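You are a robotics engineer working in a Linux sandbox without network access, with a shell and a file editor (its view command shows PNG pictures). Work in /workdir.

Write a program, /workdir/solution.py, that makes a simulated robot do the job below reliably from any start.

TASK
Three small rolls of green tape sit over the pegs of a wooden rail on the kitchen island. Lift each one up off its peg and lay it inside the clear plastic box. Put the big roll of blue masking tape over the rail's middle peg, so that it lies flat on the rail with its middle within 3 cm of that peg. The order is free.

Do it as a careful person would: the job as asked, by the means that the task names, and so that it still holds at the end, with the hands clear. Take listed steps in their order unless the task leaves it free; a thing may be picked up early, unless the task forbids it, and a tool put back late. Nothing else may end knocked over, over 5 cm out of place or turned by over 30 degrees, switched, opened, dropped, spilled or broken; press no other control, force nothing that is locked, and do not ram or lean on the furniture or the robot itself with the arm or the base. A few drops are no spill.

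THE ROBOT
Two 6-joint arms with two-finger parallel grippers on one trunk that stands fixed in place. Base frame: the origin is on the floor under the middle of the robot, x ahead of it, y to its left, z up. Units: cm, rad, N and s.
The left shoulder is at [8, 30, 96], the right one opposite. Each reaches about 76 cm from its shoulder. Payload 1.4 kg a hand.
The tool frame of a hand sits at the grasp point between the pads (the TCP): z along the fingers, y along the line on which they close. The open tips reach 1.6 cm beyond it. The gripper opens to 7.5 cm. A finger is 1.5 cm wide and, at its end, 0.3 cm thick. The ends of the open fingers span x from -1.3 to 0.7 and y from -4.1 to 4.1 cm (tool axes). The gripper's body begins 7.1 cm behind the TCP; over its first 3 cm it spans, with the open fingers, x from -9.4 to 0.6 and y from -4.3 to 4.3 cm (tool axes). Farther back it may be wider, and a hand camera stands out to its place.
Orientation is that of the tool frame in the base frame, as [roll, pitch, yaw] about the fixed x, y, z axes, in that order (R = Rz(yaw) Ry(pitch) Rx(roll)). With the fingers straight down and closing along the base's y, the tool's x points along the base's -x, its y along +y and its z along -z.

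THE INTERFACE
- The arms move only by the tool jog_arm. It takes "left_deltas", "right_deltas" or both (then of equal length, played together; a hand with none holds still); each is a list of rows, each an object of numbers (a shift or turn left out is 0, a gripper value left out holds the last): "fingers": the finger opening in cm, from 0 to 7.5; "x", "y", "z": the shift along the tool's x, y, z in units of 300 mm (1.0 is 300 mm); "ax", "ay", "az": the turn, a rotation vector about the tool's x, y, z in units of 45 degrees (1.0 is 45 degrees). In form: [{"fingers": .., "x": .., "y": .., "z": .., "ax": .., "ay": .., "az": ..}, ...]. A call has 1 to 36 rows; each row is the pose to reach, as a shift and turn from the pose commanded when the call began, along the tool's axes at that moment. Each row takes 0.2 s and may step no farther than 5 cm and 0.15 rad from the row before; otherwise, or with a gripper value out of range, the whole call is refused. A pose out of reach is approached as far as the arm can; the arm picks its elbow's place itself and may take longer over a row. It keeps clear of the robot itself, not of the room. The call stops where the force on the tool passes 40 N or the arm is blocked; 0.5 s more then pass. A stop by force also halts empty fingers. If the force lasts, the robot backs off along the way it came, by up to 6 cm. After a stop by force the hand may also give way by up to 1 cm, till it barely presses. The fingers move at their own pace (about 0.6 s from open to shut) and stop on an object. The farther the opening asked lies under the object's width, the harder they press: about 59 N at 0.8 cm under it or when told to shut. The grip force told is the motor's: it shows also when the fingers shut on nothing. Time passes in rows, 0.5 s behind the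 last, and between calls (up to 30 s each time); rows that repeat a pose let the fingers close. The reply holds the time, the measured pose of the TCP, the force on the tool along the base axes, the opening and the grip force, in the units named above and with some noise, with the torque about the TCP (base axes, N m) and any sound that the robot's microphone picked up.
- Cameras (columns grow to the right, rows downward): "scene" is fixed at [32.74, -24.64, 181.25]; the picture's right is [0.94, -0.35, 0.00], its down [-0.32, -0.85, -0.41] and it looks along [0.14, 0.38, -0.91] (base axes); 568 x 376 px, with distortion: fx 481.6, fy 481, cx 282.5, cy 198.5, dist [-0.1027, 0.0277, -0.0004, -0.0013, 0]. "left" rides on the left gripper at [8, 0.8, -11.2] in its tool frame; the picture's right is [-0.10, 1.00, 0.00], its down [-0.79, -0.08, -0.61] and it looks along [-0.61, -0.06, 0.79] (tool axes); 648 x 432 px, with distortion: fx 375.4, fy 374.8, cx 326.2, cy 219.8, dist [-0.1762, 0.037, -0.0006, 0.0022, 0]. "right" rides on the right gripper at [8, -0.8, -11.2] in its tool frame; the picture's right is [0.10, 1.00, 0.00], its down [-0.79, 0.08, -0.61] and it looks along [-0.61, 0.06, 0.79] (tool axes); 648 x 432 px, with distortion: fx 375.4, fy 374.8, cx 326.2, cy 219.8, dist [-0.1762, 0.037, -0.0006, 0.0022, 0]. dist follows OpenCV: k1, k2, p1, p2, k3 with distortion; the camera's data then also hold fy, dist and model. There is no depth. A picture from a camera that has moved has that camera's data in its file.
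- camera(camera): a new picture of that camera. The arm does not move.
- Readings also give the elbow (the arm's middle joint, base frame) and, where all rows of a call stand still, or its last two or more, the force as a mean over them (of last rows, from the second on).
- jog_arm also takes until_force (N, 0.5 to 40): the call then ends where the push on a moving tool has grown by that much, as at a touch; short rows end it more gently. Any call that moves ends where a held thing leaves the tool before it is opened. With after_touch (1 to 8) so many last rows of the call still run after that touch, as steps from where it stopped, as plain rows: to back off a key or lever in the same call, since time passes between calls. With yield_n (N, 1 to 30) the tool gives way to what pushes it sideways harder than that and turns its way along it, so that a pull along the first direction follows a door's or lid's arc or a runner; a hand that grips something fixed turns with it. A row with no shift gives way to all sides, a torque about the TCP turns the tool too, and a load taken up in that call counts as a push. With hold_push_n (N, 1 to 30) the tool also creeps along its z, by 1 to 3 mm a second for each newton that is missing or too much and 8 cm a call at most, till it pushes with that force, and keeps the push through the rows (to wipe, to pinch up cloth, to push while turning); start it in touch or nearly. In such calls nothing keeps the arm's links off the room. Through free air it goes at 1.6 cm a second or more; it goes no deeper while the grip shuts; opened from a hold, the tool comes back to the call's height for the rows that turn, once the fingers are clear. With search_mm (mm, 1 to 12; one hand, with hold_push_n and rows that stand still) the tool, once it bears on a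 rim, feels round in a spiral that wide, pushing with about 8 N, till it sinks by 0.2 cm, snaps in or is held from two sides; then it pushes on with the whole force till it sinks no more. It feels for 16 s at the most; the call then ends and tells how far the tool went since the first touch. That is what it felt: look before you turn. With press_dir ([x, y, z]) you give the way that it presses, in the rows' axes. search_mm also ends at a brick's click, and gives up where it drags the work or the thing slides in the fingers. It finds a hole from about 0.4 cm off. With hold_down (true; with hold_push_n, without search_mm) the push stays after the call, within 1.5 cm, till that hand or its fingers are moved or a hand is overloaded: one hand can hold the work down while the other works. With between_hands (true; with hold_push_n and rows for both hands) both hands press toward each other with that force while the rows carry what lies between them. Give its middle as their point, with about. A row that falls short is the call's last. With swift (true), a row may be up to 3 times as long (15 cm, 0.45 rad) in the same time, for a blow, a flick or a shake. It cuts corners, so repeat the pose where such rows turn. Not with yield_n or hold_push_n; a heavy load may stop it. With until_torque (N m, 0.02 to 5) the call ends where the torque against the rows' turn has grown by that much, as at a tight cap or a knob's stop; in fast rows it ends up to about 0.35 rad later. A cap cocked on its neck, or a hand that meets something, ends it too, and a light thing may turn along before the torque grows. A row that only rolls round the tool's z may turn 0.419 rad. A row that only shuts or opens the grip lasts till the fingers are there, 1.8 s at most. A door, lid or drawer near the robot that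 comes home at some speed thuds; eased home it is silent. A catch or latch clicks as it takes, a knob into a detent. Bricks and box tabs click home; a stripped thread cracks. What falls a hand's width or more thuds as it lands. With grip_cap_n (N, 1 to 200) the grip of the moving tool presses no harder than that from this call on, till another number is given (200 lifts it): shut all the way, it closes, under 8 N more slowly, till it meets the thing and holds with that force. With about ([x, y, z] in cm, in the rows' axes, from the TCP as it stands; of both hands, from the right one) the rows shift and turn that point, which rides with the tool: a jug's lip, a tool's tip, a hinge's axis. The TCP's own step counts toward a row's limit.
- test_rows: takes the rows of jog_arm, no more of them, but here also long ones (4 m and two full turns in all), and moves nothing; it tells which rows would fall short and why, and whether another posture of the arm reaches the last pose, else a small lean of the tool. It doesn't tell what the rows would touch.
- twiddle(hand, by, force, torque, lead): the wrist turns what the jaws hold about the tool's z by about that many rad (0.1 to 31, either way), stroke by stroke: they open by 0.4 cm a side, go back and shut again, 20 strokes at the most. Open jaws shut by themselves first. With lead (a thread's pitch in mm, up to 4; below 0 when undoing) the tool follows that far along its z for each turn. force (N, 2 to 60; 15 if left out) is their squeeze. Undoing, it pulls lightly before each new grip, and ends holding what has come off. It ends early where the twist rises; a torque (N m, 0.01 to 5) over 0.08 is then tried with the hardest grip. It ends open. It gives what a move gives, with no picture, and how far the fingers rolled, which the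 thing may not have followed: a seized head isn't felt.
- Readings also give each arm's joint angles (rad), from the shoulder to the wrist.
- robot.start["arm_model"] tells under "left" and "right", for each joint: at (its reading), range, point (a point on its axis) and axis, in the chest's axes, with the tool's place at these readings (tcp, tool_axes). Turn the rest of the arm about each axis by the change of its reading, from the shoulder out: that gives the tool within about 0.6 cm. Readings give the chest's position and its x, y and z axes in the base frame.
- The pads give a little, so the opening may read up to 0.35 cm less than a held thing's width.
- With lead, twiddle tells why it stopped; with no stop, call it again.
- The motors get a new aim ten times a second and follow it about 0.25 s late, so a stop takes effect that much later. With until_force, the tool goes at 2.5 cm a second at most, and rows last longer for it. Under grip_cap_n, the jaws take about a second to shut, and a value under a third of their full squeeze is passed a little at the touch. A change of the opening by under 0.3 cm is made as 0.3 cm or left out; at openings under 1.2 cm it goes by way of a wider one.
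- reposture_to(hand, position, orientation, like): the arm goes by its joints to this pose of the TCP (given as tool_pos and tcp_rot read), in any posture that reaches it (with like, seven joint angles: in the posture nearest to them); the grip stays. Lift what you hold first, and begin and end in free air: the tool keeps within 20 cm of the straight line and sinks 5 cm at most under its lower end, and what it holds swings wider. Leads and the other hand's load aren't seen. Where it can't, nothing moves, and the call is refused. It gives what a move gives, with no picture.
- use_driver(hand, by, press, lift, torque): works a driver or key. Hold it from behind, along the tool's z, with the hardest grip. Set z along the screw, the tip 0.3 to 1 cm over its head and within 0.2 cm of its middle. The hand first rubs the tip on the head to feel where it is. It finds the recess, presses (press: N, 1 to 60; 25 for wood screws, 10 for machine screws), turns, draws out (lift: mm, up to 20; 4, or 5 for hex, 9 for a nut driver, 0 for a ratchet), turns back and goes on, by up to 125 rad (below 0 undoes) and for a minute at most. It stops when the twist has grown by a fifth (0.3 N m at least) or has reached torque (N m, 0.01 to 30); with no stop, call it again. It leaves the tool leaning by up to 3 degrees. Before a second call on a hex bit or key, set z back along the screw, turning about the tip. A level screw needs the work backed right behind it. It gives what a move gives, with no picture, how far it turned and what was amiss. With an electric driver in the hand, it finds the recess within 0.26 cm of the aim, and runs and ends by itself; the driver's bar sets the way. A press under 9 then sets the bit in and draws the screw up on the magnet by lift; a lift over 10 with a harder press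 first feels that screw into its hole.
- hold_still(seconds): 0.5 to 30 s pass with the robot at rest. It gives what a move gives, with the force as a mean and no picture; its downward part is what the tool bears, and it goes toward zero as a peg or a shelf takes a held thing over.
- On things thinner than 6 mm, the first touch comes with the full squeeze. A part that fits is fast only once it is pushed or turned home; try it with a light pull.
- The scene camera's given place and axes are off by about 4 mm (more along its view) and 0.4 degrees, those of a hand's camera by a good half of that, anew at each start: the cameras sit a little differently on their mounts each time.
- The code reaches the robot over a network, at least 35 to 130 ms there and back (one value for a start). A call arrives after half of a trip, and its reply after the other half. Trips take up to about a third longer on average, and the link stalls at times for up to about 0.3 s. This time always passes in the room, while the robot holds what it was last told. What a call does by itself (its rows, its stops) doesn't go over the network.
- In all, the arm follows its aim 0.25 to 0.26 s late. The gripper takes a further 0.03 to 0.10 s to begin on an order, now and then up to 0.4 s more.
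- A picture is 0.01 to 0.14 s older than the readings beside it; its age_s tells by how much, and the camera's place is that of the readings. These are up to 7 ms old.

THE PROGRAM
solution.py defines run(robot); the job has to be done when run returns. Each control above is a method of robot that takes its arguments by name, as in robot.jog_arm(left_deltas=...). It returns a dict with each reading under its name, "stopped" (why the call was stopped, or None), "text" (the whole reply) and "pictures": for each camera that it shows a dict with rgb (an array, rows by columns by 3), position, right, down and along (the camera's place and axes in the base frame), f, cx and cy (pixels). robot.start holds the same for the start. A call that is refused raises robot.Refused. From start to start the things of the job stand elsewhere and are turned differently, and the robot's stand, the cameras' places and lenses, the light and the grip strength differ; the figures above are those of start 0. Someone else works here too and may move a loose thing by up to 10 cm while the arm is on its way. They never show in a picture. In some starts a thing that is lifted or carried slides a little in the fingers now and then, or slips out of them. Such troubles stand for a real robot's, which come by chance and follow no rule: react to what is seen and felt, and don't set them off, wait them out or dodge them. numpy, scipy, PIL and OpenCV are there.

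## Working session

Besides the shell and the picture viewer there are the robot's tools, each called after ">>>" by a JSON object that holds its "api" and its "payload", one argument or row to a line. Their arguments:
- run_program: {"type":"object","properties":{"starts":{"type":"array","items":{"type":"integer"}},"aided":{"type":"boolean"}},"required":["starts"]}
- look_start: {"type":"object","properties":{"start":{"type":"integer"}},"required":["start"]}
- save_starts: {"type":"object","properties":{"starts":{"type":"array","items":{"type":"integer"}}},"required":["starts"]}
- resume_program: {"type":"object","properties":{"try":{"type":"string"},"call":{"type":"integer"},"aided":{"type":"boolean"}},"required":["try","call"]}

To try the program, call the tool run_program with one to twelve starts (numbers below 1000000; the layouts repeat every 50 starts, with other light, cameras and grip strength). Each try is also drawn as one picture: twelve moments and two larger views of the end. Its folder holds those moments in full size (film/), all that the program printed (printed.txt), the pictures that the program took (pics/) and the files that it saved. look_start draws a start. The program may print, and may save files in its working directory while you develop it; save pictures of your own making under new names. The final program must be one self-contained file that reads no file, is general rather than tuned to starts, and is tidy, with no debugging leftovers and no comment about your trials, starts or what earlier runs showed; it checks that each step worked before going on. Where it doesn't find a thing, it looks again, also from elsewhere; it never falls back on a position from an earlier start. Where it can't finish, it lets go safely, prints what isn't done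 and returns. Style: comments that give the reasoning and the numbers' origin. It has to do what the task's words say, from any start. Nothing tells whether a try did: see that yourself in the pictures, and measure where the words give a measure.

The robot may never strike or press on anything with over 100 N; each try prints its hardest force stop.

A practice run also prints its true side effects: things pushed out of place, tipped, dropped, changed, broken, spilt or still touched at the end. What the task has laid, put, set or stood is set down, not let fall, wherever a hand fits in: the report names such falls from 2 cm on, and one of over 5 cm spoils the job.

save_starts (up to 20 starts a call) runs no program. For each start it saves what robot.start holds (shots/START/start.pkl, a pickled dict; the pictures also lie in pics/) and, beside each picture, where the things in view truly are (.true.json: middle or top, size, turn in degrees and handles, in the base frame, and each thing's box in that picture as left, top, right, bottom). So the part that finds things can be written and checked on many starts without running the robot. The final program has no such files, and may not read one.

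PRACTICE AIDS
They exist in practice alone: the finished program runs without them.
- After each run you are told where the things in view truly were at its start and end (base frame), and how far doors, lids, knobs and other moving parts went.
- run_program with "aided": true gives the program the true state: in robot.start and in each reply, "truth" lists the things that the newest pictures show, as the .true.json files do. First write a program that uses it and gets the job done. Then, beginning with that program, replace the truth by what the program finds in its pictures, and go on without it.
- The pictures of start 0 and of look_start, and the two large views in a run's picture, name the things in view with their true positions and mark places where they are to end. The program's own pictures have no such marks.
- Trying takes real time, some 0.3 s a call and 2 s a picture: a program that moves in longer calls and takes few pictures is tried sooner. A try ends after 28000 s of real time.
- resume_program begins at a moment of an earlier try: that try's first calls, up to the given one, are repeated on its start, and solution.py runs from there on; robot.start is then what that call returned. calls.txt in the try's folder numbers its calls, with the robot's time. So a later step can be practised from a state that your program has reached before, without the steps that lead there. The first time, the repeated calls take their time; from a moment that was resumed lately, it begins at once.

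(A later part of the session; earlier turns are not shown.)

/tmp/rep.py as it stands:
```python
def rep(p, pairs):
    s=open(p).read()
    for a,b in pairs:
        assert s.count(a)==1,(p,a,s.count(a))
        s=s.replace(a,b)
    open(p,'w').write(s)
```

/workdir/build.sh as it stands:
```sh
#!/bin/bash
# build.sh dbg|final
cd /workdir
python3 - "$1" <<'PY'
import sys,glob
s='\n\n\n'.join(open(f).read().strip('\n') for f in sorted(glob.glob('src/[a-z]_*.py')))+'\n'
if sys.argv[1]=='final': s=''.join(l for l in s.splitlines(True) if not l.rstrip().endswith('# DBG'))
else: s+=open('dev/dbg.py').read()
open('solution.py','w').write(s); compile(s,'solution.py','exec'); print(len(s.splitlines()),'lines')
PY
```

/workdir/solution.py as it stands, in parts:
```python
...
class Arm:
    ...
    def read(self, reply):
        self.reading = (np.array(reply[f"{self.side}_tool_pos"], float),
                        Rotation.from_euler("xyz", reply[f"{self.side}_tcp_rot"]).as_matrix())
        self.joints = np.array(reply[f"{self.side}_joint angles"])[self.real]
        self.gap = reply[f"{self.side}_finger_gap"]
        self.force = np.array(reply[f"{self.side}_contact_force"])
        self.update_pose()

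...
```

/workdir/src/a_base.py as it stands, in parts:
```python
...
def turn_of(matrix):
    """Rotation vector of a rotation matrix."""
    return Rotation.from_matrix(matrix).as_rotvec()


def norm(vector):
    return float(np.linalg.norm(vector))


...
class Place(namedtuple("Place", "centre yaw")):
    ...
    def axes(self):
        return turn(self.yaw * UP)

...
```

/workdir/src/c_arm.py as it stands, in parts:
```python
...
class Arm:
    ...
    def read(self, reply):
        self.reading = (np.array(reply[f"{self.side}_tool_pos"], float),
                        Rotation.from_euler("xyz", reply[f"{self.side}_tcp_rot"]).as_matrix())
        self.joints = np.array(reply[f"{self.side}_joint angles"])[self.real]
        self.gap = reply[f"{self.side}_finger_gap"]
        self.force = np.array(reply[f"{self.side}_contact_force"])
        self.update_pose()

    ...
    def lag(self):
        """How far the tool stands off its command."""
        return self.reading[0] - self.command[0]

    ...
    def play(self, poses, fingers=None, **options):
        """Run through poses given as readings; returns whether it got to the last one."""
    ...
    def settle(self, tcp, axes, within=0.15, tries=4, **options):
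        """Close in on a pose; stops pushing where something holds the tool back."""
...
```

```bash
cd /workdir && cat src/d_scene.py src/e_plan.py
```

```text
# ---------------------------------------------------------------- the scene

class Block(namedtuple("Block", "place half corner top")):
    """An obstacle: a rounded rectangle that stands on the island and reaches up to top."""

    def distance(self, points):
        beside = rounded_distance(self.place.local(points), self.half, self.corner)
        above = points[..., 2] - self.top
        outside = np.hypot(np.maximum(beside, 0), np.maximum(above, 0))
        return outside + np.minimum(np.maximum(beside, above), 0)


def post(centre, radius, top):
    return Block(Place(centre, 0.0), np.array([radius, radius]), radius, top)


def half_height(roll, axis):
    """How far a roll reaches below and above its centre."""
    upright = np.minimum(np.abs(axis[..., 2]), 1)
    return roll.half * upright + roll.radius * np.sqrt(1 - upright ** 2)


def box_inside(points):
    """Half length and half width inside the tapered box, at the height of each point."""
    share = np.clip((points[..., 2:] - BOX_FLOOR) / (BOX_RIM - BOX_FLOOR), 0, 1)
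    return BOX_FLOOR_HALF + share * (BOX_HALF - 0.55 - BOX_FLOOR_HALF)


def same(a, b):
    """Whether two sightings are of one roll; stacked rolls in the box lie 3.5 cm apart."""
    return a.roll is b.roll and apart(a.centre, b.centre) < 2.4


class Scene:
    """What one picture tells of the things of the job; what it doesn't show is None or missing.

    slack: how far (cm) the camera's place may be off. The scene camera's is right by definition.
    last: the scene before this one, which tells where to look hardest.
    """

    CELL = 0.5

    def __init__(self, view, slack=0.01, last=None):
        self.view, self.slack = view, slack
        rail, score = search_rail(view, WORK_AREA, np.radians(np.arange(0, 180, 2.5)))
        box, support = search_box(view, slack, last and last.box)
        note("  rail", rail.centre, np.degrees(rail.yaw), score, "box", box.centre, np.degrees(box.yaw), support)  # DBG
        # The rail mostly scores 2 to 3, and other things up to 1.5. In a burnt-out picture it is
        # found only while it bears its rolls; later it is enough to see that it hasn't moved.
        self.rail = rail if score > 1.6 else None
        if not self.rail and last and last.rail and rail_likeness(view, last.view, last.rail) > 0.7:
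            self.rail = last.rail
        self.box = box if support > 0.55 else None      # the true box gives 0.65 or more
        self.rolls = self.find_rolls(GREEN) + self.find_rolls(BLUE)

    # ---- finding

    def map_island(self):
        """Map how far each spot lies from the island's edge and from things not of the job."""
        self.grid = level_grid(at_height(WORK_AREA[0], TABLE), WORK_AREA[1], self.CELL)
        colour = np.log(sample(self.view.rgb, self.view.project(self.grid)) + 10)
        # Most of what surrounds the rail is bare top; shade changes its brightness alone.
        near_rail = np.linalg.norm(self.grid - self.rail.centre, axis=2) < 20
        off = colour - np.median(colour[near_rail], 0)
        shade = off.mean(2)
        bare = (np.abs(off - shade[..., None]).max(2) < 0.13) & (shade > -0.5)
        bare = cv2.morphologyEx(bare.astype(np.uint8), cv2.MORPH_OPEN, np.ones((3, 3), np.uint8))
        # A long thing may cut the bare top into a left and a right part; 5 cm are bridged.
        joined = cv2.morphologyEx(bare, cv2.MORPH_CLOSE, np.ones((11, 1), np.uint8), borderValue=0)
        outlines, _ = cv2.findContours(joined | bare, cv2.RETR_EXTERNAL, cv2.CHAIN_APPROX_SIMPLE)
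        outline = max(outlines, key=cv2.contourArea)
        island = cv2.fillConvexPoly(np.zeros_like(bare), cv2.convexHull(outline), 1)
        things = island & (1 - bare)
        for block, z in product(self.blocks(), np.arange(TABLE, PEG_TOP, 1.0)):
            things[block.distance(self.view.behind(self.grid, z)) < 0.8] = 0
        things = cv2.morphologyEx(things, cv2.MORPH_OPEN, np.ones((3, 3), np.uint8))
        self.to_edge = cv2.distanceTransform(island, cv2.DIST_L2, 5) * self.CELL
        self.to_things = cv2.distanceTransform(1 - things, cv2.DIST_L2, 5) * self.CELL

    def on_map(self, chart, points, outside):
        return sample(chart, (points - self.grid[0, 0])[..., :2] / self.CELL, outside)

    def rest(self, seen):
        """Move a sighting along its line of sight till it lies on the rail, box or island."""
        half = half_height(seen.roll, seen.axis)
        for z, bears in ((RAIL_TOP, self.over_rail), (BOX_FLOOR, self.in_box)):
            centre = self.view.behind(seen.centre, z + half)
            if bears(centre):
                return seen._replace(centre=centre)
        return seen._replace(centre=self.view.behind(seen.centre, TABLE + half))

    def find_rolls(self, roll):
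        """The rolls of one kind, the clearest first."""
        view, slack, fits = self.view, self.slack, []
        for spot in ring_spots(view, roll, TABLE + 2 * roll.half, WORK_AREA):
            # The spot is the middle of the top face; a first rest tells what the roll lies on.
            guess = self.rest(Sighting(roll, spot - roll.half * UP, UP, 0.0))
            centre = view.behind(spot, guess.centre[2] + roll.half) - roll.half * UP
            fits.append(fit_roll(view, roll, centre, UP, slack, 0.1 * slack)._replace(axis=UP))
        # In the box the rolls hide parts of each other; elsewhere a poor fit hints at a tilt.
        found = []
        for seen in sorted(fits, key=lambda seen: -seen.support):
            need = 0.35 if self.in_box(seen.centre) else 0.7
            if seen.support < need and len(found) < roll.number and not self.in_box(seen.centre):
                tilted = find_tilted_roll(view, seen, 3.0)
                seen, need = tilted if tilted.support > seen.support + 0.15 else seen, 0.55
            seen = self.rest(seen)
            note("  roll", roll.name, seen.centre, seen.axis, seen.support)  # DBG
            if seen.support > need and not any(same(seen, other) for other in found):
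                found.append(seen)
        return sorted(found, key=lambda seen: -seen.support)[:roll.number]

    def complete(self, other):
        """Take over from another scene what this one lacks."""
        if (other.rail and not self.rail) or (other.box and not self.box):
            self.rail, self.box = self.rail or other.rail, self.box or other.box
            # A roll's place follows from what it lies on.
            self.rolls = self.find_rolls(GREEN) + self.find_rolls(BLUE)
        for seen in other.rolls:
            own = [known for known in self.rolls if known.roll is seen.roll]
            if len(own) < seen.roll.number and not any(same(seen, known) for known in own):
                self.rolls.append(seen)

    def move_box(self, box):
        self.rolls = [seen._replace(centre=box.carry(seen.centre, self.box))
                      if self.in_box(seen.centre) else seen for seen in self.rolls]
        self.box = box

    def without(self, roll):
        """This scene as it would be with one roll gone."""
        scene = copy(self)
        scene.rolls = [seen for seen in self.rolls if seen is not roll]
        return scene

    # ---- asking

    def rolls_of(self, roll, boxed):
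        return [seen for seen in self.rolls
                if seen.roll is roll and self.in_box(seen.centre) == boxed]

    def over_rail(self, point):
        return self.rail is not None and (np.abs(self.rail.local(point)) < RAIL_HALF).all()

    def in_box(self, point):
        return (self.box is not None
                and rounded_distance(self.box.local(point), BOX_HALF, BOX_CORNER) < -1.5)

    def blocks(self):
        blocks = [Block(self.rail, RAIL_HALF, 0.1, RAIL_TOP)]
        blocks += [post(self.rail.centre + k * PEG_PITCH * heading(self.rail.yaw), 0.45, PEG_TOP)
                   for k in (-1, 0, 1)]
        blocks += [post(centre, roll.radius, centre[2] + half_height(roll, axis))
                   for roll, centre, axis, _ in self.rolls]
        return blocks + ([Block(self.box, BOX_HALF, BOX_CORNER, BOX_RIM + 0.2)] if self.box else [])

    def room_from_others(self, points):
        """Distance of points from things not of the job, taken to be 4 cm high like the mallet."""
        return np.maximum(self.on_map(self.to_things, points, 20.0), points[..., 2] - TABLE - 4)

    def room_in_box(self, points):
        """Distance of points from the inside of the box's wall."""
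        inside = -rounded_distance(self.box.local(points), box_inside(points), BOX_CORNER - 0.5)
        return np.maximum(inside, points[..., 2] - BOX_RIM - 0.2)

    def play_in_box(self, points):
        """How far each set of points can shift from one long side of the box to the other."""
        across = self.box.local(points)[..., 1]
        half = np.where(points[..., 2] < BOX_RIM + 0.5, box_inside(points)[..., 1], np.inf)
        return (half - across).min(-1) + (half + across).min(-1)


# ---------------------------------------------------------------- planning

PITCHES = np.radians(np.arange(5, 66, 5))           # of the hand against the roll's axis
SWINGS = np.radians(np.arange(-100, 101, 10))       # about that axis, from the shoulder's bearing
LEANS = np.radians([-20, -10, 0, 10, 20])           # of hand and roll together, outward

# A way to take a roll. The tool's point pad is put out from the roll's axis along the closing
# line and up from its middle. The fingers come down at opening, shut to about width and let go
# at release. costs: how poor the grip is at each of the pitches.
Grip = namedtuple("Grip", "pad out up opening width release costs")
ACROSS = Grip(np.array([0.0, 0.0, 0.9]), 0.0, 0.4, 7.5, 6.05, 7.5, (PITCHES - 0.5) ** 2)
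# A finger is a wedge that points straight down when the hand leans by 0.33 rad. It goes 1.35 cm
# into a green roll, starting in the middle of the hole, and 2.3 cm into the blue one. With twice
# that lean its slanted edge tends to lever the roll out, most of all from the narrow hole.
GREEN_WALL = Grip(np.array([-0.4, 0.0, 0.55]), 2.3, GREEN.half, 4.2, 1.55, 2.6,
                  (PITCHES - 0.33) ** 2 + 100 * np.maximum(PITCHES - 0.62, 0) ** 2)
BLUE_WALL = Grip(np.array([-0.65, 0.0, -0.4]), 4.15, BLUE.half, 3.8, 1.1, 2.8,
                 (PITCHES - 0.33) ** 2 + 30 * np.maximum(PITCHES - 0.7, 0) ** 2)

# A hold: the tool's place and axes in the roll's frame (origin in its middle, z along its axis).
Hold = namedtuple("Hold", "tcp axes")
Load = namedtuple("Load", "arm roll grip hold")
Goal = namedtuple("Goal", "point cost")             # point: under the middle of the roll
# frame: the axes of the roll's frame where it is taken or laid.
Plan = namedtuple("Plan", "cost arm hold frame goal")


def carry_height(roll):
    """Height of a carried roll's middle: 2 cm clear of the pegs, the highest things about."""
    return PEG_TOP + 2.0 + roll.half


def finger_points(gap):
    """Points on the edges of both fingers, in tool axes."""
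    z = np.arange(1.6, -7.2, -0.5)
    back = np.interp(-z, [-1.6, 0, 3, 7.1], [-0.7, -1.7, -4.2, -9.4])
    thickness = np.interp(-z, [-1.6, 0, 1, 5.5], [0.3, 0.45, 0.75, 2.4])
    return np.vstack([np.column_stack([x, side * (gap / 2 + out), z])
                      for x in (0.65 + 0 * z, (back + 0.65) / 2, back)
                      for side in (1, -1) for out in (0 * z, thickness)])


# Balls (x, y, z, radius) round the camera, its mount and the front of the gripper's body.
BULK = np.array([[8.0, y, -11.2, 1.8] for y in (-0.8, 0.8)] + [[4.5, 0.0, -12.5, 2.0]]
                + [[x, y, -8.1, 1.0] for x in (-8.4, -4.0, 0.4) for y in (-4, -2, 0, 2, 4)])


def rate(arm, scene, roll, centre, tcps, axes, gap):
    """Cost of tool poses that take or leave a roll at centre; inf where they won't do."""
    shape = tcps.shape[:-1]
    tcps, axes = tcps.reshape(-1, 3), axes.reshape(-1, 3, 3)
    cost = np.zeros(len(tcps))
    # The hand must reach the pose and rise from it without turning. A nearly straight elbow
    # follows small corrections badly, so the last 0.2 rad (8 mm of reach) are a last resort.
    for lift in (carry_height(roll) - centre[2], 0.0):
        fit = np.isfinite(cost)
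        spare = arm.solve_all(tcps[fit] + lift * UP, axes[fit])[:, 2] - arm.least_bend(tcps[fit])
        strain = np.maximum(0.6 - spare, 0) ** 2 + 60 * np.maximum(0.2 - spare, 0) ** 2
        cost[fit] += np.where(np.isnan(spare), np.inf, strain)
    fit = np.isfinite(cost)
    if fit.any():
        cost[fit] += crowding(scene, roll, centre, tcps[fit], axes[fit], gap)
    return cost.reshape(shape)


def crowding(scene, roll, centre, tcps, axes, gap):
    """For each pose, a cost that grows as the hand nears things; inf where it would touch."""
    fingers, bulk = (tcps[:, None] + points @ axes.swapaxes(1, 2)
                     for points in (finger_points(gap), BULK[:, :3]))
    rooms = [(bulk[..., 2] - BULK[:, 3] - TABLE).min(1)]
    boxed = scene.in_box(centre)
    for block in scene.blocks():
        room = (block.distance(bulk) - BULK[:, 3]).min(1)
        # The fingers needn't keep off the roll itself, its peg or whatever it lies on.
        in_the_way = (block.top > centre[2] - roll.half + 0.5
                      and apart(block.place.centre, centre) > 1.8)
        if boxed and block.place is scene.box:
            # The light box and the rolls in it give way, so the fingers may come closer to them.
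            # But fingers that open against both of its sides would jam and take it along.
            room = np.minimum(room, scene.room_in_box(fingers).min(1) + 0.6)
            rooms.append(scene.play_in_box(fingers) - 0.8)
        elif in_the_way and block.distance(centre) < 12:
            room = np.minimum(room, block.distance(fingers).min(1) + (1.0 if boxed else 0.0))
        rooms.append(room)
    rooms = np.array(rooms)
    cost = np.where(rooms.min(0) > 0.2, (np.maximum(1.5 - rooms, 0) ** 2).sum(0), np.inf)
    # Other things are known from their colour alone. They may be stains or shadows, so they
    # make a pose dear but don't rule it out.
    room = (scene.room_from_others(bulk) - BULK[:, 3]).min(1)
    if not boxed and not scene.over_rail(centre):
        room = np.minimum(room, scene.room_from_others(fingers).min(1))
    return cost + 3 * np.clip(1.5 - room, 0, 1.5) ** 2


def holds_of(grip, side):
    """The holds of a grip, one for each pitch; side tells which wall lies between the fingers."""
    axes = hand_axes(0.0, PITCHES)
    return Hold(np.array([0.0, side * grip.out, grip.up]) - axes @ grip.pad, axes)


def rate_frames(arm, scene, roll, centres, frames, holds, gap):
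    """Best cost of each hold over frames (by lean and swing), and the frames that give it."""
    tcps = centres[:, None, None] + holds.tcp @ frames.swapaxes(-1, -2)
    axes = frames[:, :, None] @ holds.axes
    cost = rate(arm, scene, roll, centres[len(centres) // 2], tcps, axes, gap)
    # A roll that is let go with its edge down still drops by the rest of the way.
    drop = centres[:, 2] - centres[:, 2].min()
    cost += 0.2 * SWINGS[:, None] ** 2 + 1.2 * drop[:, None, None] ** 2
    cost = cost.reshape(-1, len(holds.tcp))
    return cost.min(0), frames.reshape(-1, 3, 3)[cost.argmin(0)]


def rate_taking(arm, scene, seen, holds, gap):
    frames = tipping(seen.axis) @ turn(np.outer(arm.bearing(seen.centre) + SWINGS, UP))
    return rate_frames(arm, scene, seen.roll, seen.centre[None], frames[None], holds, gap)


def rate_laying(arm, scene, roll, goal, holds, gap):
    bearing = arm.bearing(goal.point)
    leans = turn(np.outer(LEANS, heading(bearing - np.pi / 2)))
    frames = leans[:, None] @ turn(np.outer(bearing + SWINGS, UP))
    centres = goal.point + np.outer(half_height(roll, leans[:, :, 2]), UP)
    cost, frames = rate_frames(arm, scene, roll, centres, frames, holds, gap)
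    return cost + goal.cost, frames


def can_carry(arm, roll, points, pitch):
    """Whether an arm can hold a roll at carrying height over each point, pointing straight out."""
    tcps = points * [1, 1, 0] + (carry_height(roll) + roll.half) * UP
    return arm.reaches(tcps, hand_axes(arm.bearing(points), pitch))


def cheapest(arm, roll, goals):
    """The goals worth rating for an arm; it reaches farthest with the hand well forward."""
    points = np.array([goal.point for goal in goals]).reshape(-1, 3)
    near = np.any([can_carry(arm, roll, points, pitch) for pitch in np.radians([30, 70])], 0)
    return sorted((goal for goal, fit in zip(goals, near) if fit), key=lambda goal: goal.cost)[:40]


def plan_taking(arms, scene, seen, grip, goals):
    """The cheapest way to take a roll such that it can be laid at one of the goals, or None."""
    best = Plan(np.inf, None, None, None, None)
    for arm, side in product(arms, (1, -1) if grip.out else (1,)):
        holds = holds_of(grip, side)
        taking, frames = rate_taking(arm, scene, seen, holds, grip.opening)
        taking += grip.costs
        for goal in cheapest(arm, seen.roll, goals):
            worth = np.flatnonzero(taking + goal.cost < best.cost)
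            if not len(worth):
                break
            some = Hold(holds.tcp[worth], holds.axes[worth])
            total = taking[worth] + rate_laying(arm, scene, seen.roll, goal, some, grip.release)[0]
            if total.min() < best.cost:
                i = worth[total.argmin()]
                best = Plan(total.min(), arm, Hold(holds.tcp[i], holds.axes[i]), frames[i], goal)
    return best if best.arm else None


def hardship(arms, scene, seen):
    """How hard a green roll is to take across its middle."""
    holds = holds_of(ACROSS, 1)
    return min(rate_taking(arm, scene, seen, holds, ACROSS.opening)[0].min() for arm in arms)


def plan_laying(arm, scene, roll, hold, gap, goals):
    """The cheapest way to lay a roll that is in the hand at one of the goals, or None."""
    best = Plan(np.inf, None, None, None, None)
    holds = Hold(hold.tcp[None], hold.axes[None])
    for goal in cheapest(arm, roll, goals):
        if goal.cost < best.cost:
            cost, frames = rate_laying(arm, scene, roll, goal, holds, gap)
            if cost[0] < best.cost:
                best = Plan(cost[0], arm, hold, frames[0], goal)
    return best if best.arm else None


def box_goals(scene):
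    """Two rolls fit side by side on the box's floor; the third goes on top of them."""
    inside = [seen.centre for seen in scene.rolls_of(GREEN, boxed=True)]
    middle = at_height(scene.box.centre, BOX_FLOOR)
    ends = [middle + way * 3.5 * heading(scene.box.yaw) for way in (1, -1)]
    free = [end for end in ends
            if all(apart(end, centre) > 2 * GREEN.radius - 0.4 for centre in inside)]
    stacks = [at_height(centre, centre[2] + GREEN.half) for centre in inside]
    if len(inside) > 1:
        stacks = [at_height(np.mean(inside, 0), max(stack[2] for stack in stacks))]
    places = [(end, 0.0) for end in free] + [(stack, 4.0 if free else 0.0) for stack in stacks]
    # Where the hand can't get all the way down, the roll is let go a little higher.
    return [Goal(point + drop * UP, cost + 2 * drop ** 2)
            for point, cost in places for drop in (0, 1, 2, 3)]


def island_goals(scene, roll, near):
    """Free spots to set a roll down; the more room and the nearer to a point, the cheaper."""
    spots = scene.grid[::4, ::4].reshape(-1, 3)
    room = np.min([block.distance(spots + UP) for block in scene.blocks()]
                  + [scene.on_map(scene.to_things, spots, 0.0)], 0) - roll.radius
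    edge = scene.on_map(scene.to_edge, spots, 0.0) - roll.radius
    # A roll that slips out of the fingers can land several cm away, so the edge is shunned.
    cost = 0.2 * np.maximum(3.5 - room, 0) ** 2 + 0.05 * np.maximum(9 - edge, 0) ** 2
    cost += 0.02 * np.linalg.norm(spots - near, axis=1)
    fit = (room > 1.5) & (edge > 1.5)
    return [Goal(spot, total) for spot, total in zip(spots[fit], cost[fit])]


def staging_goals(arms, scene, seen, grip, goals):
    """Free spots for a roll, each with the cost of bringing it on, by a grip, to the goals."""
    roll = seen.roll
    stages = island_goals(scene, roll, seen.centre)
    spots = np.array([stage.point for stage in stages]).reshape(-1, 3)
    own_cost = np.array([stage.cost for stage in stages])
    reached, ways = [], []                  # a way: arm, holds, and the costs by spot and pitch
    for arm in arms:
        # 1.5 cm farther out, so that a roll which lands a little off is still within reach.
        farther = spots + 1.5 * heading(arm.bearing(spots))
        near = np.column_stack([can_carry(arm, roll, farther, pitch) for pitch in PITCHES])
        reached.append(near.any(1))
        for holds in (holds_of(grip, 1), holds_of(grip, -1)):
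            laying = np.full(len(PITCHES), np.inf)
            for goal in cheapest(arm, roll, goals)[:6]:
                costs, _ = rate_laying(arm, scene, roll, goal, holds, grip.release)
                laying = np.minimum(laying, costs)
            ways.append((arm, holds, np.where(near, laying + grip.costs, np.inf)))
    # The room for taking the roll again is rated at each arm's likeliest spots only. The others
    # count as crowded, which costs as much as one more move.
    onward = np.min([costs for _, _, costs in ways], (0, 2)) + 4.0
    order = np.argsort(own_cost + onward)
    for i in {i for near in reached for i in order[near[order]][:20]}:
        lying = Sighting(roll, spots[i] + roll.half * UP, UP, 1.0)
        for arm, holds, costs in ways:
            if costs[i].min() < onward[i]:
                taking, _ = rate_taking(arm, scene, lying, holds, grip.opening)
                onward[i] = min(onward[i], (taking + costs[i]).min())
    return [Goal(spot, cost) for spot, cost in zip(spots, own_cost + onward) if np.isfinite(cost)]
```

```bash
cd /workdir && cat src/f_task.py; cat dev/dbg.py; cat dev/anom.py
```

```text
# ---------------------------------------------------------------- the job

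class Job:
    """Looks at the scene, moves one roll, and looks again, till nothing is left to do."""

    HOVER = 3.5         # over a grasp, the fingertips are then 1 cm or more above the roll
    SQUEEZE = 40        # N; firm for rolls of a few grams, and it leaves them round
    EASY = 3.5          # a dearer plan brings the hand within millimetres of something
    CLEAR = 99.5        # with the tool this high, the fingertips pass over all that is here

    def __init__(self, robot):
        self.robot = robot
        self.arms = [Arm(robot, side) for side in ("left", "right")]
        self.scene = None
        self.load = None                    # a Load while a roll is in a hand
        self.laid = 0                       # green rolls that were let go inside the box
        self.staged = 0                     # moves in a row that ended on the island
        self.setbacks = 0                   # failures since the last move that worked

    # ---- looking

    @staticmethod
    def park(arm):
        """Up and out to the side, where the arm hides nothing from the scene camera."""
        arm.rise_to(Job.CLEAR)
        out = np.sign(arm.pivots[0, 1])
        rest = np.array([24.0, 46.0 * out, 104.0])
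        if norm(arm.tcp - rest) > 5:
            arm.swing_to(rest, hand_axes(0.8 * out, 0.45), fingers=Arm.OPEN)
        # Folded up, the arm is within 4 mm of its command, so more than that was lost in a stop.
        if norm(arm.lag()) > 0.7:
            arm.command = arm.reading

    def overview(self):
        return View(self.robot.camera(camera="scene")["pictures"]["scene"])

    def watch(self, arm, point, azimuth, height=102.0, steepest=20):
        """Look at a point from well above everything, with the hand as steep as it can be."""
        pitches = np.radians(np.arange(steepest, 61, 5))
        for way in (azimuth, arm.bearing(point)):
            # The camera sees best what lies a little ahead of the fingers.
            ahead = (0.5 + pitches) * (height - 94.0)
            tcps = at_height(point, height) - np.outer(ahead, heading(way))
            axes = hand_axes(way, pitches)
            # With room to spare, as the arm's error may not be known yet.
            farther = tcps + 2.5 * heading(arm.bearing(tcps))
            fit = np.flatnonzero(arm.reaches(tcps, axes) & arm.reaches(farther, axes))
            if len(fit):
                arm.swing_to(tcps[fit[0]], axes[fit[0]], fingers=Arm.OPEN)
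                # Without the rail, the rolls' heights are guesses and would mislead the arm.
                return arm.sight(self.scene.rolls if self.scene.rail else [])
        raise Trouble("no place to look from is within reach")

    def missing(self):
        """Names of the things of the job that aren't accounted for."""
        scene = self.scene
        # The top roll in the box can hide one under it, so those laid there count as well.
        greens = max(len(scene.rolls_of(GREEN, boxed=True)), self.laid)
        greens += len(scene.rolls_of(GREEN, boxed=False))
        seen = {"the rail": scene.rail, "the box": scene.box, "a green roll": greens >= 3,
                "the blue roll": any(seen.roll is BLUE for seen in scene.rolls)}
        return [name for name, found in seen.items() if not found]

    def survey(self):
        """Find the things with the scene camera; seek what it misses with the hands' cameras.

        When the job is stuck the hands look round as well, which also tells them their errors.
        """
        for arm in self.arms:
            self.park(arm)
        self.scene = Scene(self.overview(), last=self.scene)
        tell(self.robot)  # DBG
        for arm in self.arms:
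            for y in (40.0, 20.0, 0.0):
                if self.missing() or self.setbacks == 4:
                    note("MISSING", self.missing())  # DBG
                    point = np.array([56.0, y * np.sign(arm.pivots[0, 1]), TABLE])
                    view = self.watch(arm, point, arm.bearing(point), height=114.0, steepest=5)
                    self.scene.complete(Scene(view, slack=1.0))
            self.park(arm)
        if self.scene.rail is None:
            raise Trouble("the rail isn't seen")
        self.scene.map_island()

    @staticmethod
    def confirm(view, guess, reach):
        """A roll as a hand's view shows it near a guess; one that is nearly flat is flat."""
        seen = find_roll(view, guess, reach)
        if seen.support < 0.7:
            seen = best_supported([seen, find_tilted_roll(view, guess, reach)])
        note("   confirm", seen.centre, seen.centre - guess.centre, seen.axis[:2], seen.support)  # DBG
        if seen.support < 0.55 or apart(seen.centre, guess.centre) > reach + 1.0:
            raise Trouble(f"the {guess.roll.name} isn't where it was expected")
        return seen._replace(axis=UP) if tilt_of(seen.axis) < 0.09 else seen

    def follow_box(self, view, reach):
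        """Put the box, and what is in it, where a hand's view shows it."""
        old = self.scene.box
        box, support = find_box(view, old, reach)
        note("   box seen", box.centre - old.centre, np.degrees(box.yaw - old.yaw), support)  # DBG
        # A fit of one side gives about 0.5; that can confirm a place, but not correct it.
        if support > 0.7:
            self.scene.move_box(box)
        elif support < 0.4 or apart(box.centre, old.centre) > 1.6:
            # From low down the box shows badly; the scene camera may see that it is still there.
            box, support = find_box(self.overview(), old, 1.0)
            note("   box from above", box.centre - old.centre, support)  # DBG
            if support < 0.6 or apart(box.centre, old.centre) > 1.0:
                raise Trouble("the box isn't where it was expected")

    def check_rail(self, view):
        """Check that the rail is still there. So low a view places it to about 2 cm only."""
        old = self.scene.rail
        yaws = old.yaw + np.linspace(-0.3, 0.3, 13)
        rail, score = search_rail(view, (old.centre, (10.0, 10.0)), yaws)
        _, score_in_place = search_rail(view, (old.centre, (2.0, 2.0)), yaws)
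        note("   rail seen", rail.centre - old.centre, np.degrees(rail.yaw - old.yaw), score, score_in_place)  # DBG
        # With an end out of view, the rail fits nearly as well when shifted by one peg.
        if apart(rail.centre, old.centre) > 3 and score > score_in_place + 0.25:
            self.scene.rail = rail
            raise Trouble("the rail isn't where it was expected")

    # ---- taking

    def take(self, target, grip, goals, plan):
        """Take a roll, by the plan's arm, and lift it."""
        arm = plan.arm
        # After a setback the roll is looked at from another side.
        azimuth = np.arctan2(*plan.frame[1::-1, 0]) + (0.0, 0.35, -0.35)[self.setbacks % 3]
        seen = self.confirm(self.watch(arm, target.centre, azimuth), target, 2.4)
        # What the arm can reach is only known now that its error is.
        dearest = max(self.EASY, plan.cost + 1.0)
        plan = plan_taking([arm], self.scene, target._replace(axis=seen.axis), grip, goals)
        if plan is None or plan.cost > dearest:
            raise Trouble(f"the {target.roll.name} is harder to reach than it seemed")
        note("TAKE", arm.side, target.roll.name, target.centre, "cost", plan.cost, "hold", plan.hold.tcp, "pitch", np.degrees(np.arccos(-plan.hold.axes[2, 2])), "az", np.degrees(np.arctan2(*plan.frame[1::-1, 0])), "goal", plan.goal.point)  # DBG
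        axes, offset = plan.frame @ plan.hold.axes, plan.frame @ plan.hold.tcp
        lift = (carry_height(seen.roll) - seen.centre[2]) * UP
        arm.swing_to(seen.centre + offset + lift, axes,
                     fingers=grip.opening, grip_cap_n=self.SQUEEZE)
        for _ in range(3):
            arm.settle(seen.centre + offset + self.HOVER * UP, axes, within=0.25, tries=2)
            seen = self.confirm(arm.sight(self.scene.rolls), seen, 1.5)
            if apart(seen.centre + offset, arm.tcp) < 0.35:
                break
        arm.lower_to(seen.centre + offset, axes)
        if arm.lag()[2] < Arm.BORNE:
            arm.settle(seen.centre + offset, axes, within=0.3, tries=3)
        miss = arm.tcp - seen.centre - offset
        note("   grasp miss", miss @ plan.frame)  # DBG
        if miss[2] > 0.6 or norm(miss) > 1.0:
            raise Trouble("the fingers don't get down round the roll")
        arm.set_fingers(0.0, rows=7)
        if abs(arm.gap - grip.width) > 0.6:
            arm.set_fingers(grip.opening)
            raise Trouble("the fingers didn't close on the roll as they should")
        self.scene = self.scene.without(target)
        self.load = Load(arm, seen.roll, grip, plan.hold)
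        top = arm.tcp + lift
        arm.rise_to(top[2])
        self.check_hold(arm.look())
        if arm.tcp[2] < top[2] - 2.0:
            arm.lower_to(top - lift, axes)
            self.let_go()
            raise Trouble(f"the {seen.roll.name} doesn't come up")

    def check_grip(self):
        """Fingers that have closed well past the roll's width are empty."""
        if self.load.arm.gap < 0.7 * self.load.grip.width:
            self.load = None
            raise Trouble("the roll has slipped out of the fingers")

    def held(self):
        """Where the load is if it sits in the fingers as it was last seen."""
        arm, roll, _, hold = self.load
        frame = arm.axes @ hold.axes.T
        return Sighting(roll, arm.tcp - frame @ hold.tcp, frame[:, 2], 0.0)

    def check_hold(self, view):
        """See how the roll sits in the fingers now; it may have slid since it was last seen."""
        self.check_grip()
        arm, guess = self.load.arm, self.held()
        frame = arm.axes @ self.load.hold.axes.T  # DBG
        seen = find_roll(view, guess, 1.8)
        if seen.support < 0.75:
            seen = best_supported([seen, find_tilted_roll(view, guess, 1.8)])
        note("   hold", (seen.centre - guess.centre) @ frame, (seen.axis @ frame)[:2], seen.support, "gap", arm.gap)  # DBG
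        if seen.support > 0.75:
            forward = np.cross(arm.axes[:, 1], seen.axis)
            forward /= norm(forward)
            frame = np.column_stack([forward, np.cross(seen.axis, forward), seen.axis])
            hold = Hold((arm.tcp - seen.centre) @ frame, frame.T @ arm.axes)
            self.load = self.load._replace(hold=hold)

    # ---- laying

    def choose(self, goals):
        arm, roll, grip, hold = self.load
        plan = plan_laying(arm, self.scene, roll, hold, grip.release, goals)
        if plan is None:
            raise Trouble(f"the {roll.name} can't be laid from this hold")
        note("LAY", plan.goal.point, "cost", plan.cost, "tilt", np.degrees(tilt_of(plan.frame[:, 2])), "az", np.degrees(np.arctan2(*plan.frame[1::-1, 0])))  # DBG
        return plan

    def aim(self, plan):
        """The tool's place and axes that lay the load by a plan, and its place when over that."""
        _, roll, _, hold = self.load
        tcp = plan.goal.point + half_height(roll, plan.frame[:, 2]) * UP + plan.frame @ hold.tcp
        lift = carry_height(roll) - roll.half - plan.goal.point[2]
        return tcp, plan.frame @ hold.axes, tcp + lift * UP

    def carry(self, plan, back=0.0):
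        """Bring the load over its goal, or up to so much farther back, and look from there."""
        arm = self.load.arm
        _, axes, over = self.aim(plan)
        spots = over + np.outer([back, back / 2], UP / 4 - at_height(plan.frame[:, 0], 0))
        arm.swing_to(next(iter(spots[arm.reaches(spots, axes)]), over), axes)
        self.check_grip()
        view = arm.sight(self.scene.rolls)
        self.check_hold(view)
        return view

    def set_down(self, plan, leeway):
        """Lower the load onto its goal and let go, unless it stops over leeway (cm) too high."""
        arm = self.load.arm
        tcp, axes, over = self.aim(plan)
        arm.settle(over, axes, within=0.3, tries=2)
        # Aiming a little too low makes sure of the touch; the soft joints press with 1 or 2 N.
        arm.lower_to(tcp - 0.3 * UP, axes)
        self.check_grip()
        note("   lay miss", (arm.tcp - tcp) @ plan.frame, "lag", arm.lag())  # DBG
        if arm.tcp[2] - tcp[2] > leeway:
            arm.relax()
            arm.rise_to(over[2])
            raise Trouble("something is in the way under the roll")
        self.let_go()

    def let_go(self):
        """Open the fingers no farther than needed, draw them up, and see that the roll stays."""
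        arm, _, grip, _ = self.load
        gap, low, axes = max(grip.release, min(arm.gap + 1.0, Arm.OPEN)), arm.tcp, arm.axes
        for _ in range(3):
            arm.relax()
            arm.set_fingers(gap)
            if arm.gap < gap - 0.2:
                # The fingers have jammed in the box. They are slimmer toward their tips.
                note("   JAMMED", arm.gap)  # DBG
                arm.set_fingers(0.0)
                arm.rise_to(arm.tcp[2] + 1.5)
                continue
            arm.rise_to(self.CLEAR)
            view, guess = arm.look(), self.held()
            seen = find_roll(view, guess, 1.0)
            note("   after release", seen.centre - guess.centre, seen.support)  # DBG
            if seen.support < 0.6 or norm(seen.centre - guess.centre) > 1.5:
                break
            note("   CAME ALONG")  # DBG
            arm.lower_to(low, axes)
            gap = min(gap + 0.5, Arm.OPEN)
        else:
            arm.set_fingers(gap)
        self.load = None

    def lay_on_island(self, goals):
        plan = self.choose(goals)
        self.carry(plan)
        self.set_down(plan, 1.2)

    def lay_in_box(self, goals):
        # From right above, the box's near side is out of the picture.
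        self.follow_box(self.carry(self.choose(goals), back=4.0), 2.5)
        plan, old = self.choose(box_goals(self.scene)), self.scene.box
        self.follow_box(self.carry(plan), 0.8)
        goal = Goal(self.scene.box.carry(plan.goal.point, old), 0.0)
        # A roll that comes down on another one is still well under the rim.
        self.set_down(plan._replace(goal=goal), 2.2)
        self.laid += 1

    def lay_on_rail(self, goals):
        plan = self.choose(goals)
        self.check_rail(self.carry(plan))
        self.set_down(plan, 1.2)

    def unload(self):
        """Set a roll that is still in a hand down on a spot that is seen to be free now."""
        self.check_grip()
        arm, roll, _, _ = self.load
        view = self.overview()
        fresh = Scene(view, last=self.scene)
        fresh.complete(self.scene)          # the arm hides some things
        # The roll in the hand doesn't count.
        fresh.rolls = [seen for seen in fresh.rolls
                       if apart(view.behind(seen.centre, arm.tcp[2]), arm.tcp) > 7
                       or any(same(seen, known) for known in self.scene.rolls)]
        fresh.map_island()
        self.scene = fresh
        self.lay_on_island(island_goals(fresh, roll, arm.tcp))

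    # ---- the steps

    def loose_rings(self):
        """The blue roll, unless it is seen flat on the rail and near the middle peg.

        Within 2 cm, which leaves 1 cm for the camera's error, it can't be resting on a peg.
        """
        return [seen for seen in self.scene.rolls if seen.roll is BLUE
                and (apart(seen.centre, self.scene.rail.centre) > 2 or tilt_of(seen.axis) > 0.09)]

    def moves(self):
        """The moves that would bring the job on, the best first: roll, grip, goals, way to lay."""
        scene, arms = self.scene, self.arms
        greens = scene.rolls_of(GREEN, boxed=False) if scene.box else []
        pegged = [seen for seen in greens if scene.over_rail(seen.centre)]
        lying = [seen for seen in greens if not scene.over_rail(seen.centre)]
        for seen in lying:
            yield seen, GREEN_WALL, box_goals(scene), self.lay_in_box
        # The easiest first: each roll that is gone makes room for the fingers at the next.
        for seen in lying + sorted(pegged, key=lambda seen: hardship(arms, scene, seen)):
            goals = staging_goals(arms, scene, seen, GREEN_WALL, box_goals(scene))
            yield seen, ACROSS, goals, self.lay_on_island
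            if not scene.over_rail(seen.centre):
                yield seen, GREEN_WALL, goals, self.lay_on_island
        for ring in self.loose_rings():
            if not any(scene.over_rail(seen.centre) for seen in scene.rolls_of(GREEN, boxed=False)):
                goals = [Goal(scene.rail.centre, 0.0)]
                yield ring, BLUE_WALL, goals, self.lay_on_rail
                stages = staging_goals(arms, scene, ring, BLUE_WALL, goals)
                yield ring, BLUE_WALL, stages, self.lay_on_island
            elif any(hardship(arms, scene, seen) > hardship(arms, scene.without(ring), seen) + 1.5
                     for seen in pegged):
                # It is in the way of the hand's camera, which sweeps up to 16 cm round a roll.
                aside = [goal for goal in island_goals(scene, BLUE, ring.centre)
                         if all(apart(goal.point, seen.centre) > 21 for seen in pegged)]
                yield ring, BLUE_WALL, aside, self.lay_on_island

    def step(self):
        """Make the first move that has an easy plan, or else the one with the least hard.

        After every second setback the next one gets its turn.
        """
        easy, hard, skip = [], [], self.setbacks // 2
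        for target, grip, goals, lay in self.moves():
            plan = plan_taking(self.arms, self.scene, target, grip, goals)
            if plan:
                # Two rolls set down in a row show that nothing easier is to be had.
                fair = plan.cost < self.EASY or self.staged > 1
                (easy if fair else hard).append((target, grip, goals, plan, lay))
            if len(easy) > skip:
                break
        options = easy + sorted(hard, key=lambda option: option[3].cost)
        if not options:
            raise Trouble("no move can be made")
        target, grip, goals, plan, lay = options[skip % len(options)]
        self.take(target, grip, goals, plan)
        lay(goals)
        self.setbacks, self.staged = 0, self.staged + 1 if lay == self.lay_on_island else 0

    def undone(self):
        """What the last survey shows to be left of the job."""
        if self.scene is None or self.scene.rail is None:
            return ["the rail isn't found"]
        left = [f"{name} isn't found" for name in self.missing()]
        left += ["a green roll isn't in the box"] * len(self.scene.rolls_of(GREEN, boxed=False))
        return left + ["the blue roll isn't on the middle peg"] * len(self.loose_rings())

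    def give_up(self):
        """Lower what is still held till it rests, let go, and take both hands clear."""
        if self.load:
            arm = self.load.arm
            arm.lower_to(at_height(arm.tcp, TABLE + 1), arm.axes)
            self.let_go()
        self.survey()


def run(robot):
    job = Job(robot)
    # The job takes seven moves; the other rounds are for slips and for things that were moved.
    for _ in range(30):
        try:
            if job.load:
                job.unload()
            job.survey()
            if not job.undone():
                print("Done.")
                return
            job.step()
        except (Trouble, robot.Refused) as trouble:
            note("TROUBLE", trouble)  # DBG
            print(f"Looking again: {trouble}.")
            job.setbacks += 1
            if job.setbacks > 8:
                break
            for arm in job.arms:
                arm.doubt_again()
    try:
        job.give_up()
    except (Trouble, robot.Refused) as trouble:
        print(f"Stopping: {trouble}.")
    undone = job.undone()
    print("Not done: " + "; ".join(undone) + "." if undone else "Done.")
import pickle as _pk
np.set_printoptions(precision=2, suppress=True, linewidth=200)
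_LOG=[]; _F=open('notes.txt','w')
def note(*a):
    print(*[('%.2f'%x if isinstance(x,(float,np.floating)) else x) for x in a],file=_F,flush=True)
class _Spy:
    def __init__(s,r): s.r=r; s.start=r.start; s.Refused=r.Refused; s.n=0; s.truth=r.start.get('truth')
    def __getattr__(s,n):
        f=getattr(s.r,n)
        def g(**k):
            o=f(**k); s.n+=1
            if n=='camera':
                note('    pic',k['camera'],'call',s.n)
                if 'truth' in o: s.truth=o['truth']
            else:
                for l in o['text'].split('\n'):
                    if not (l.startswith(('left_','right_','chest','t:')) or 'joints allow' in l): note('    !!',l)
            return o
        return g
def tell(robot,names=('insulating tape','food box','masking tape roll','dowelled rail')):
    if robot.truth: note('  TRUTH',*[f"{x['name'][:4]} {x['centre']} y{x['yaw']:.0f} t{x['tilt']} |" for x in robot.truth if x['name'] in names and 'centre' in x])
_run=run
def run(robot):
    try: _run(_Spy(robot))
    finally: _pk.dump([(v.position,v.axes,n,c) for v,n,c in _VIEWS],open('views.pkl','wb'))
_VIEWS=[]; _look=Arm.look; _JOB=[]; _init=Job.__init__
def _i(self,r): _init(self,r); _JOB.append(self)
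Job.__init__=_i
def _l(self):
    v=_look(self); s=_JOB[-1].scene
    _VIEWS.append((v,self.robot.n,dict(side=self.side,tcp=self.tcp,axes=self.axes,rail=s.rail and tuple(s.rail),box=s.box and tuple(s.box),rolls=[(x.roll.name,x.centre,x.axis) for x in s.rolls])))
    if len(_VIEWS)>1: o=_VIEWS[-2][0]; o.rgb=o.tint=o.purity=o.blueness=o.dark=None
    return v
Arm.look=_l
import sys,glob,re,numpy as np
def vec(s): return np.array([float(x) for x in s.split()])
for d in sorted(glob.glob(f'/workdir/runs/{sys.argv[1]}_*')):
    o=[];seq=[];call=0
    for l in open(d+'/notes.txt'):
        s=l.strip(); V=[vec(x) for x in re.findall(r'\[([-\d. e]*)\]',l)]
        if s.startswith('pic'): call=int(s.split()[-1])
        if s.startswith('TAKE'):
            seq.append('%s%s%d:%.1f'%(s[5],'B' if 'blue' in s else 'w' if abs(V[1][1])>1 else 'a',float(re.search(r'pitch ([\d.]+)',s).group(1)),float(re.search(r'cost ([\d.]+)',s).group(1))))
        if s.startswith('TROUBLE'): seq.append('T(%s)#%d'%(s[8:][-22:],call))
        bad=(s.startswith('grasp miss') and np.linalg.norm(V[0])>.5) or (s.startswith('lay miss') and (V[0][2]>.5 or np.linalg.norm(V[0][:2])>1.1)) or (s.startswith('hold') and (np.linalg.norm(V[0])>.9 or np.linalg.norm(V[1])>.2 or float(s.split()[-3])<.7)) or (s.startswith('confirm') and (np.linalg.norm(V[1])>.8 or float(s.split()[-1])<.7)) or (s.startswith('learn') and float(s.split()[1])>3.2) or (s.startswith('box seen') and (float(s.split()[-1])<.6 or np.linalg.norm(V[0])>1)) or any(k in s for k in('JAMMED','CAME','MISSING','box from')) or (s.startswith('after release') and float(s.split()[-1])>.55) or (s.startswith('!!') and 'held thing left' not in s)
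        if bad: o.append('#%d %s'%(call,re.sub(' +',' ',s)[:110]))
    print(d.split('/')[-1],*seq)
    for x in o[:14]: print('      ',x)
```

```bash
cd /workdir && cat > dev/lint.py <<'EOF'
import ast,sys,re,collections
src=open('/workdir/solution.py').read(); t=ast.parse(src)
loads=collections.Counter(n.id for n in ast.walk(t) if isinstance(n,ast.Name) and isinstance(n.ctx,ast.Load))
attrs=collections.Counter(n.attr for n in ast.walk(t) if isinstance(n,ast.Attribute) and isinstance(n.ctx,ast.Load))
for n in t.body:
    names=[]
    if isinstance(n,(ast.FunctionDef,ast.ClassDef)): names=[n.name]
    if isinstance(n,ast.Assign): names=[x.id for x in n.targets if isinstance(x,ast.Name)]
    if isinstance(n,(ast.Import,ast.ImportFrom)): names=[a.asname or a.name for a in n.names]
    for x in names:
        if not loads[x] and x!='run': print('unused global',x)
    if isinstance(n,ast.ClassDef):
        for m in n.body:
            if isinstance(m,ast.FunctionDef) and not attrs[m.name] and not m.name.startswith('__'): print('unused method',n.name,m.name)
for n in ast.walk(t):
    if isinstance(n,ast.Attribute) and isinstance(n.ctx,ast.Store) and not attrs[n.attr]: print('unused attr',n.attr,n.lineno)
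    if isinstance(n,ast.FunctionDef):
        st={x.id for x in ast.walk(n) if isinstance(x,ast.Name) and isinstance(x.ctx,ast.Store)}|{a.arg for a in n.args.args}
        ld={x.id for x in ast.walk(n) if isinstance(x,ast.Name) and isinstance(x.ctx,ast.Load)}
        for x in st-ld-{'_','self'}: print('unused local',n.name,x)
for i,l in enumerate(src.splitlines(),1):
    if len(l)>100: print('long',i)
    if re.search(r'note\(|tell\(|DBG|truth|open\(',l): print('dbg',i,l)
EOF
python3 - <<'EOF'
import sys; sys.path.insert(0,'/tmp')
from rep import rep
rep('/workdir/src/f_task.py',[("or else the one with the least hard.","or else the least hard one.")])
EOF
./build.sh final && python3 dev/lint.py; grep -n "options\|step=" solution.py
```

```text
1753 lines
unused attr force 754
613:def straight(start, end, step=0.5):
859:    def play(self, poses, fingers=None, **options):
868:        reply = self.robot.jog_arm(**{f"{self.side}_deltas": rows}, **options)
877:    def shift_to(self, tcp, axes=None, step=0.5, **options):
885:        return self.play(straight(self.command, (origin + tcp - self.tcp, end), step), **options)
887:    def settle(self, tcp, axes, within=0.15, tries=4, **options):
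892:            if not self.shift_to(tcp, axes, **options):
911:            if not self.shift_to(aim, axes, step=0.5 if left > 2.5 else 0.4):
935:    def swing_to(self, tcp, axes, **options):
956:        all(self.play(poses[i:i + 36], **options) for i in range(0, len(poses), 36))
960:    def set_fingers(self, gap, rows=5, **options):
962:        self.play([self.command] * rows, fingers=gap, **options)
1704:        options = easy + sorted(hard, key=lambda option: option[3].cost)
1705:        if not options:
1707:        target, grip, goals, plan, lay = options[skip % len(options)]
```

```bash
cd /workdir && grep -n "settle(" src/*.py && python3 - <<'EOF'
import sys; sys.path.insert(0,'/tmp')
from rep import rep
rep('/workdir/src/c_arm.py',[
('''        self.force = np.array(reply[f"{self.side}_contact_force"])\n''','''        self.force = np.array(reply[f"{self.side}_contact_force"])  # DBG\n'''),
("def shift_to(self, tcp, axes=None, step=0.5, **options):","def shift_to(self, tcp, axes=None, step=0.5):"),
("(origin + tcp - self.tcp, end), step), **options)","(origin + tcp - self.tcp, end), step))"),
('''    def settle(self, tcp, axes, within=0.15, tries=4, **options):
        """Close in on a pose; stops pushing where something holds the tool back."""
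        for _ in range(tries):
            if norm(tcp - self.tcp) < within and norm(turn_of(self.axes.T @ axes)) < 0.025:
                return True
            if not self.shift_to(tcp, axes, **options):
                break
            # Friction alone holds the tool back by 1.5 cm at most.
            if norm(self.lag()) > 1.8:
                break
        return norm(tcp - self.tcp) < within
''','''    def settle(self, tcp, axes, within, tries):
        """Close in on a pose; stops pushing where something holds the tool back."""
        for _ in range(tries):
            if norm(tcp - self.tcp) < within and norm(turn_of(self.axes.T @ axes)) < 0.025:
                break
            # Friction alone holds the tool back by 1.5 cm at most.
            if not self.shift_to(tcp, axes) or norm(self.lag()) > 1.8:
                break
'''),
('''        all(self.play(poses[i:i + 36], **options) for i in range(0, len(poses), 36))
''','''        for first in range(0, len(poses), 36):                              # a call's most rows
            if not self.play(poses[first:first + 36], **options):
                break
'''),
("def set_fingers(self, gap, rows=5, **options):","def set_fingers(self, gap, rows=5):"),
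("self.play([self.command] * rows, fingers=gap, **options)","self.play([self.command] * rows, fingers=gap)"),
])
EOF
./build.sh final && python3 dev/lint.py; ./build.sh dbg
```

```text
src/c_arm.py:284:    def settle(self, tcp, axes, within=0.15, tries=4, **options):
src/f_task.py:142:            arm.settle(seen.centre + offset + self.HOVER * UP, axes, within=0.25, tries=2)
src/f_task.py:148:            arm.settle(seen.centre + offset, axes, within=0.3, tries=3)
src/f_task.py:227:        arm.settle(over, axes, within=0.3, tries=2)
1751 lines
1808 lines
```

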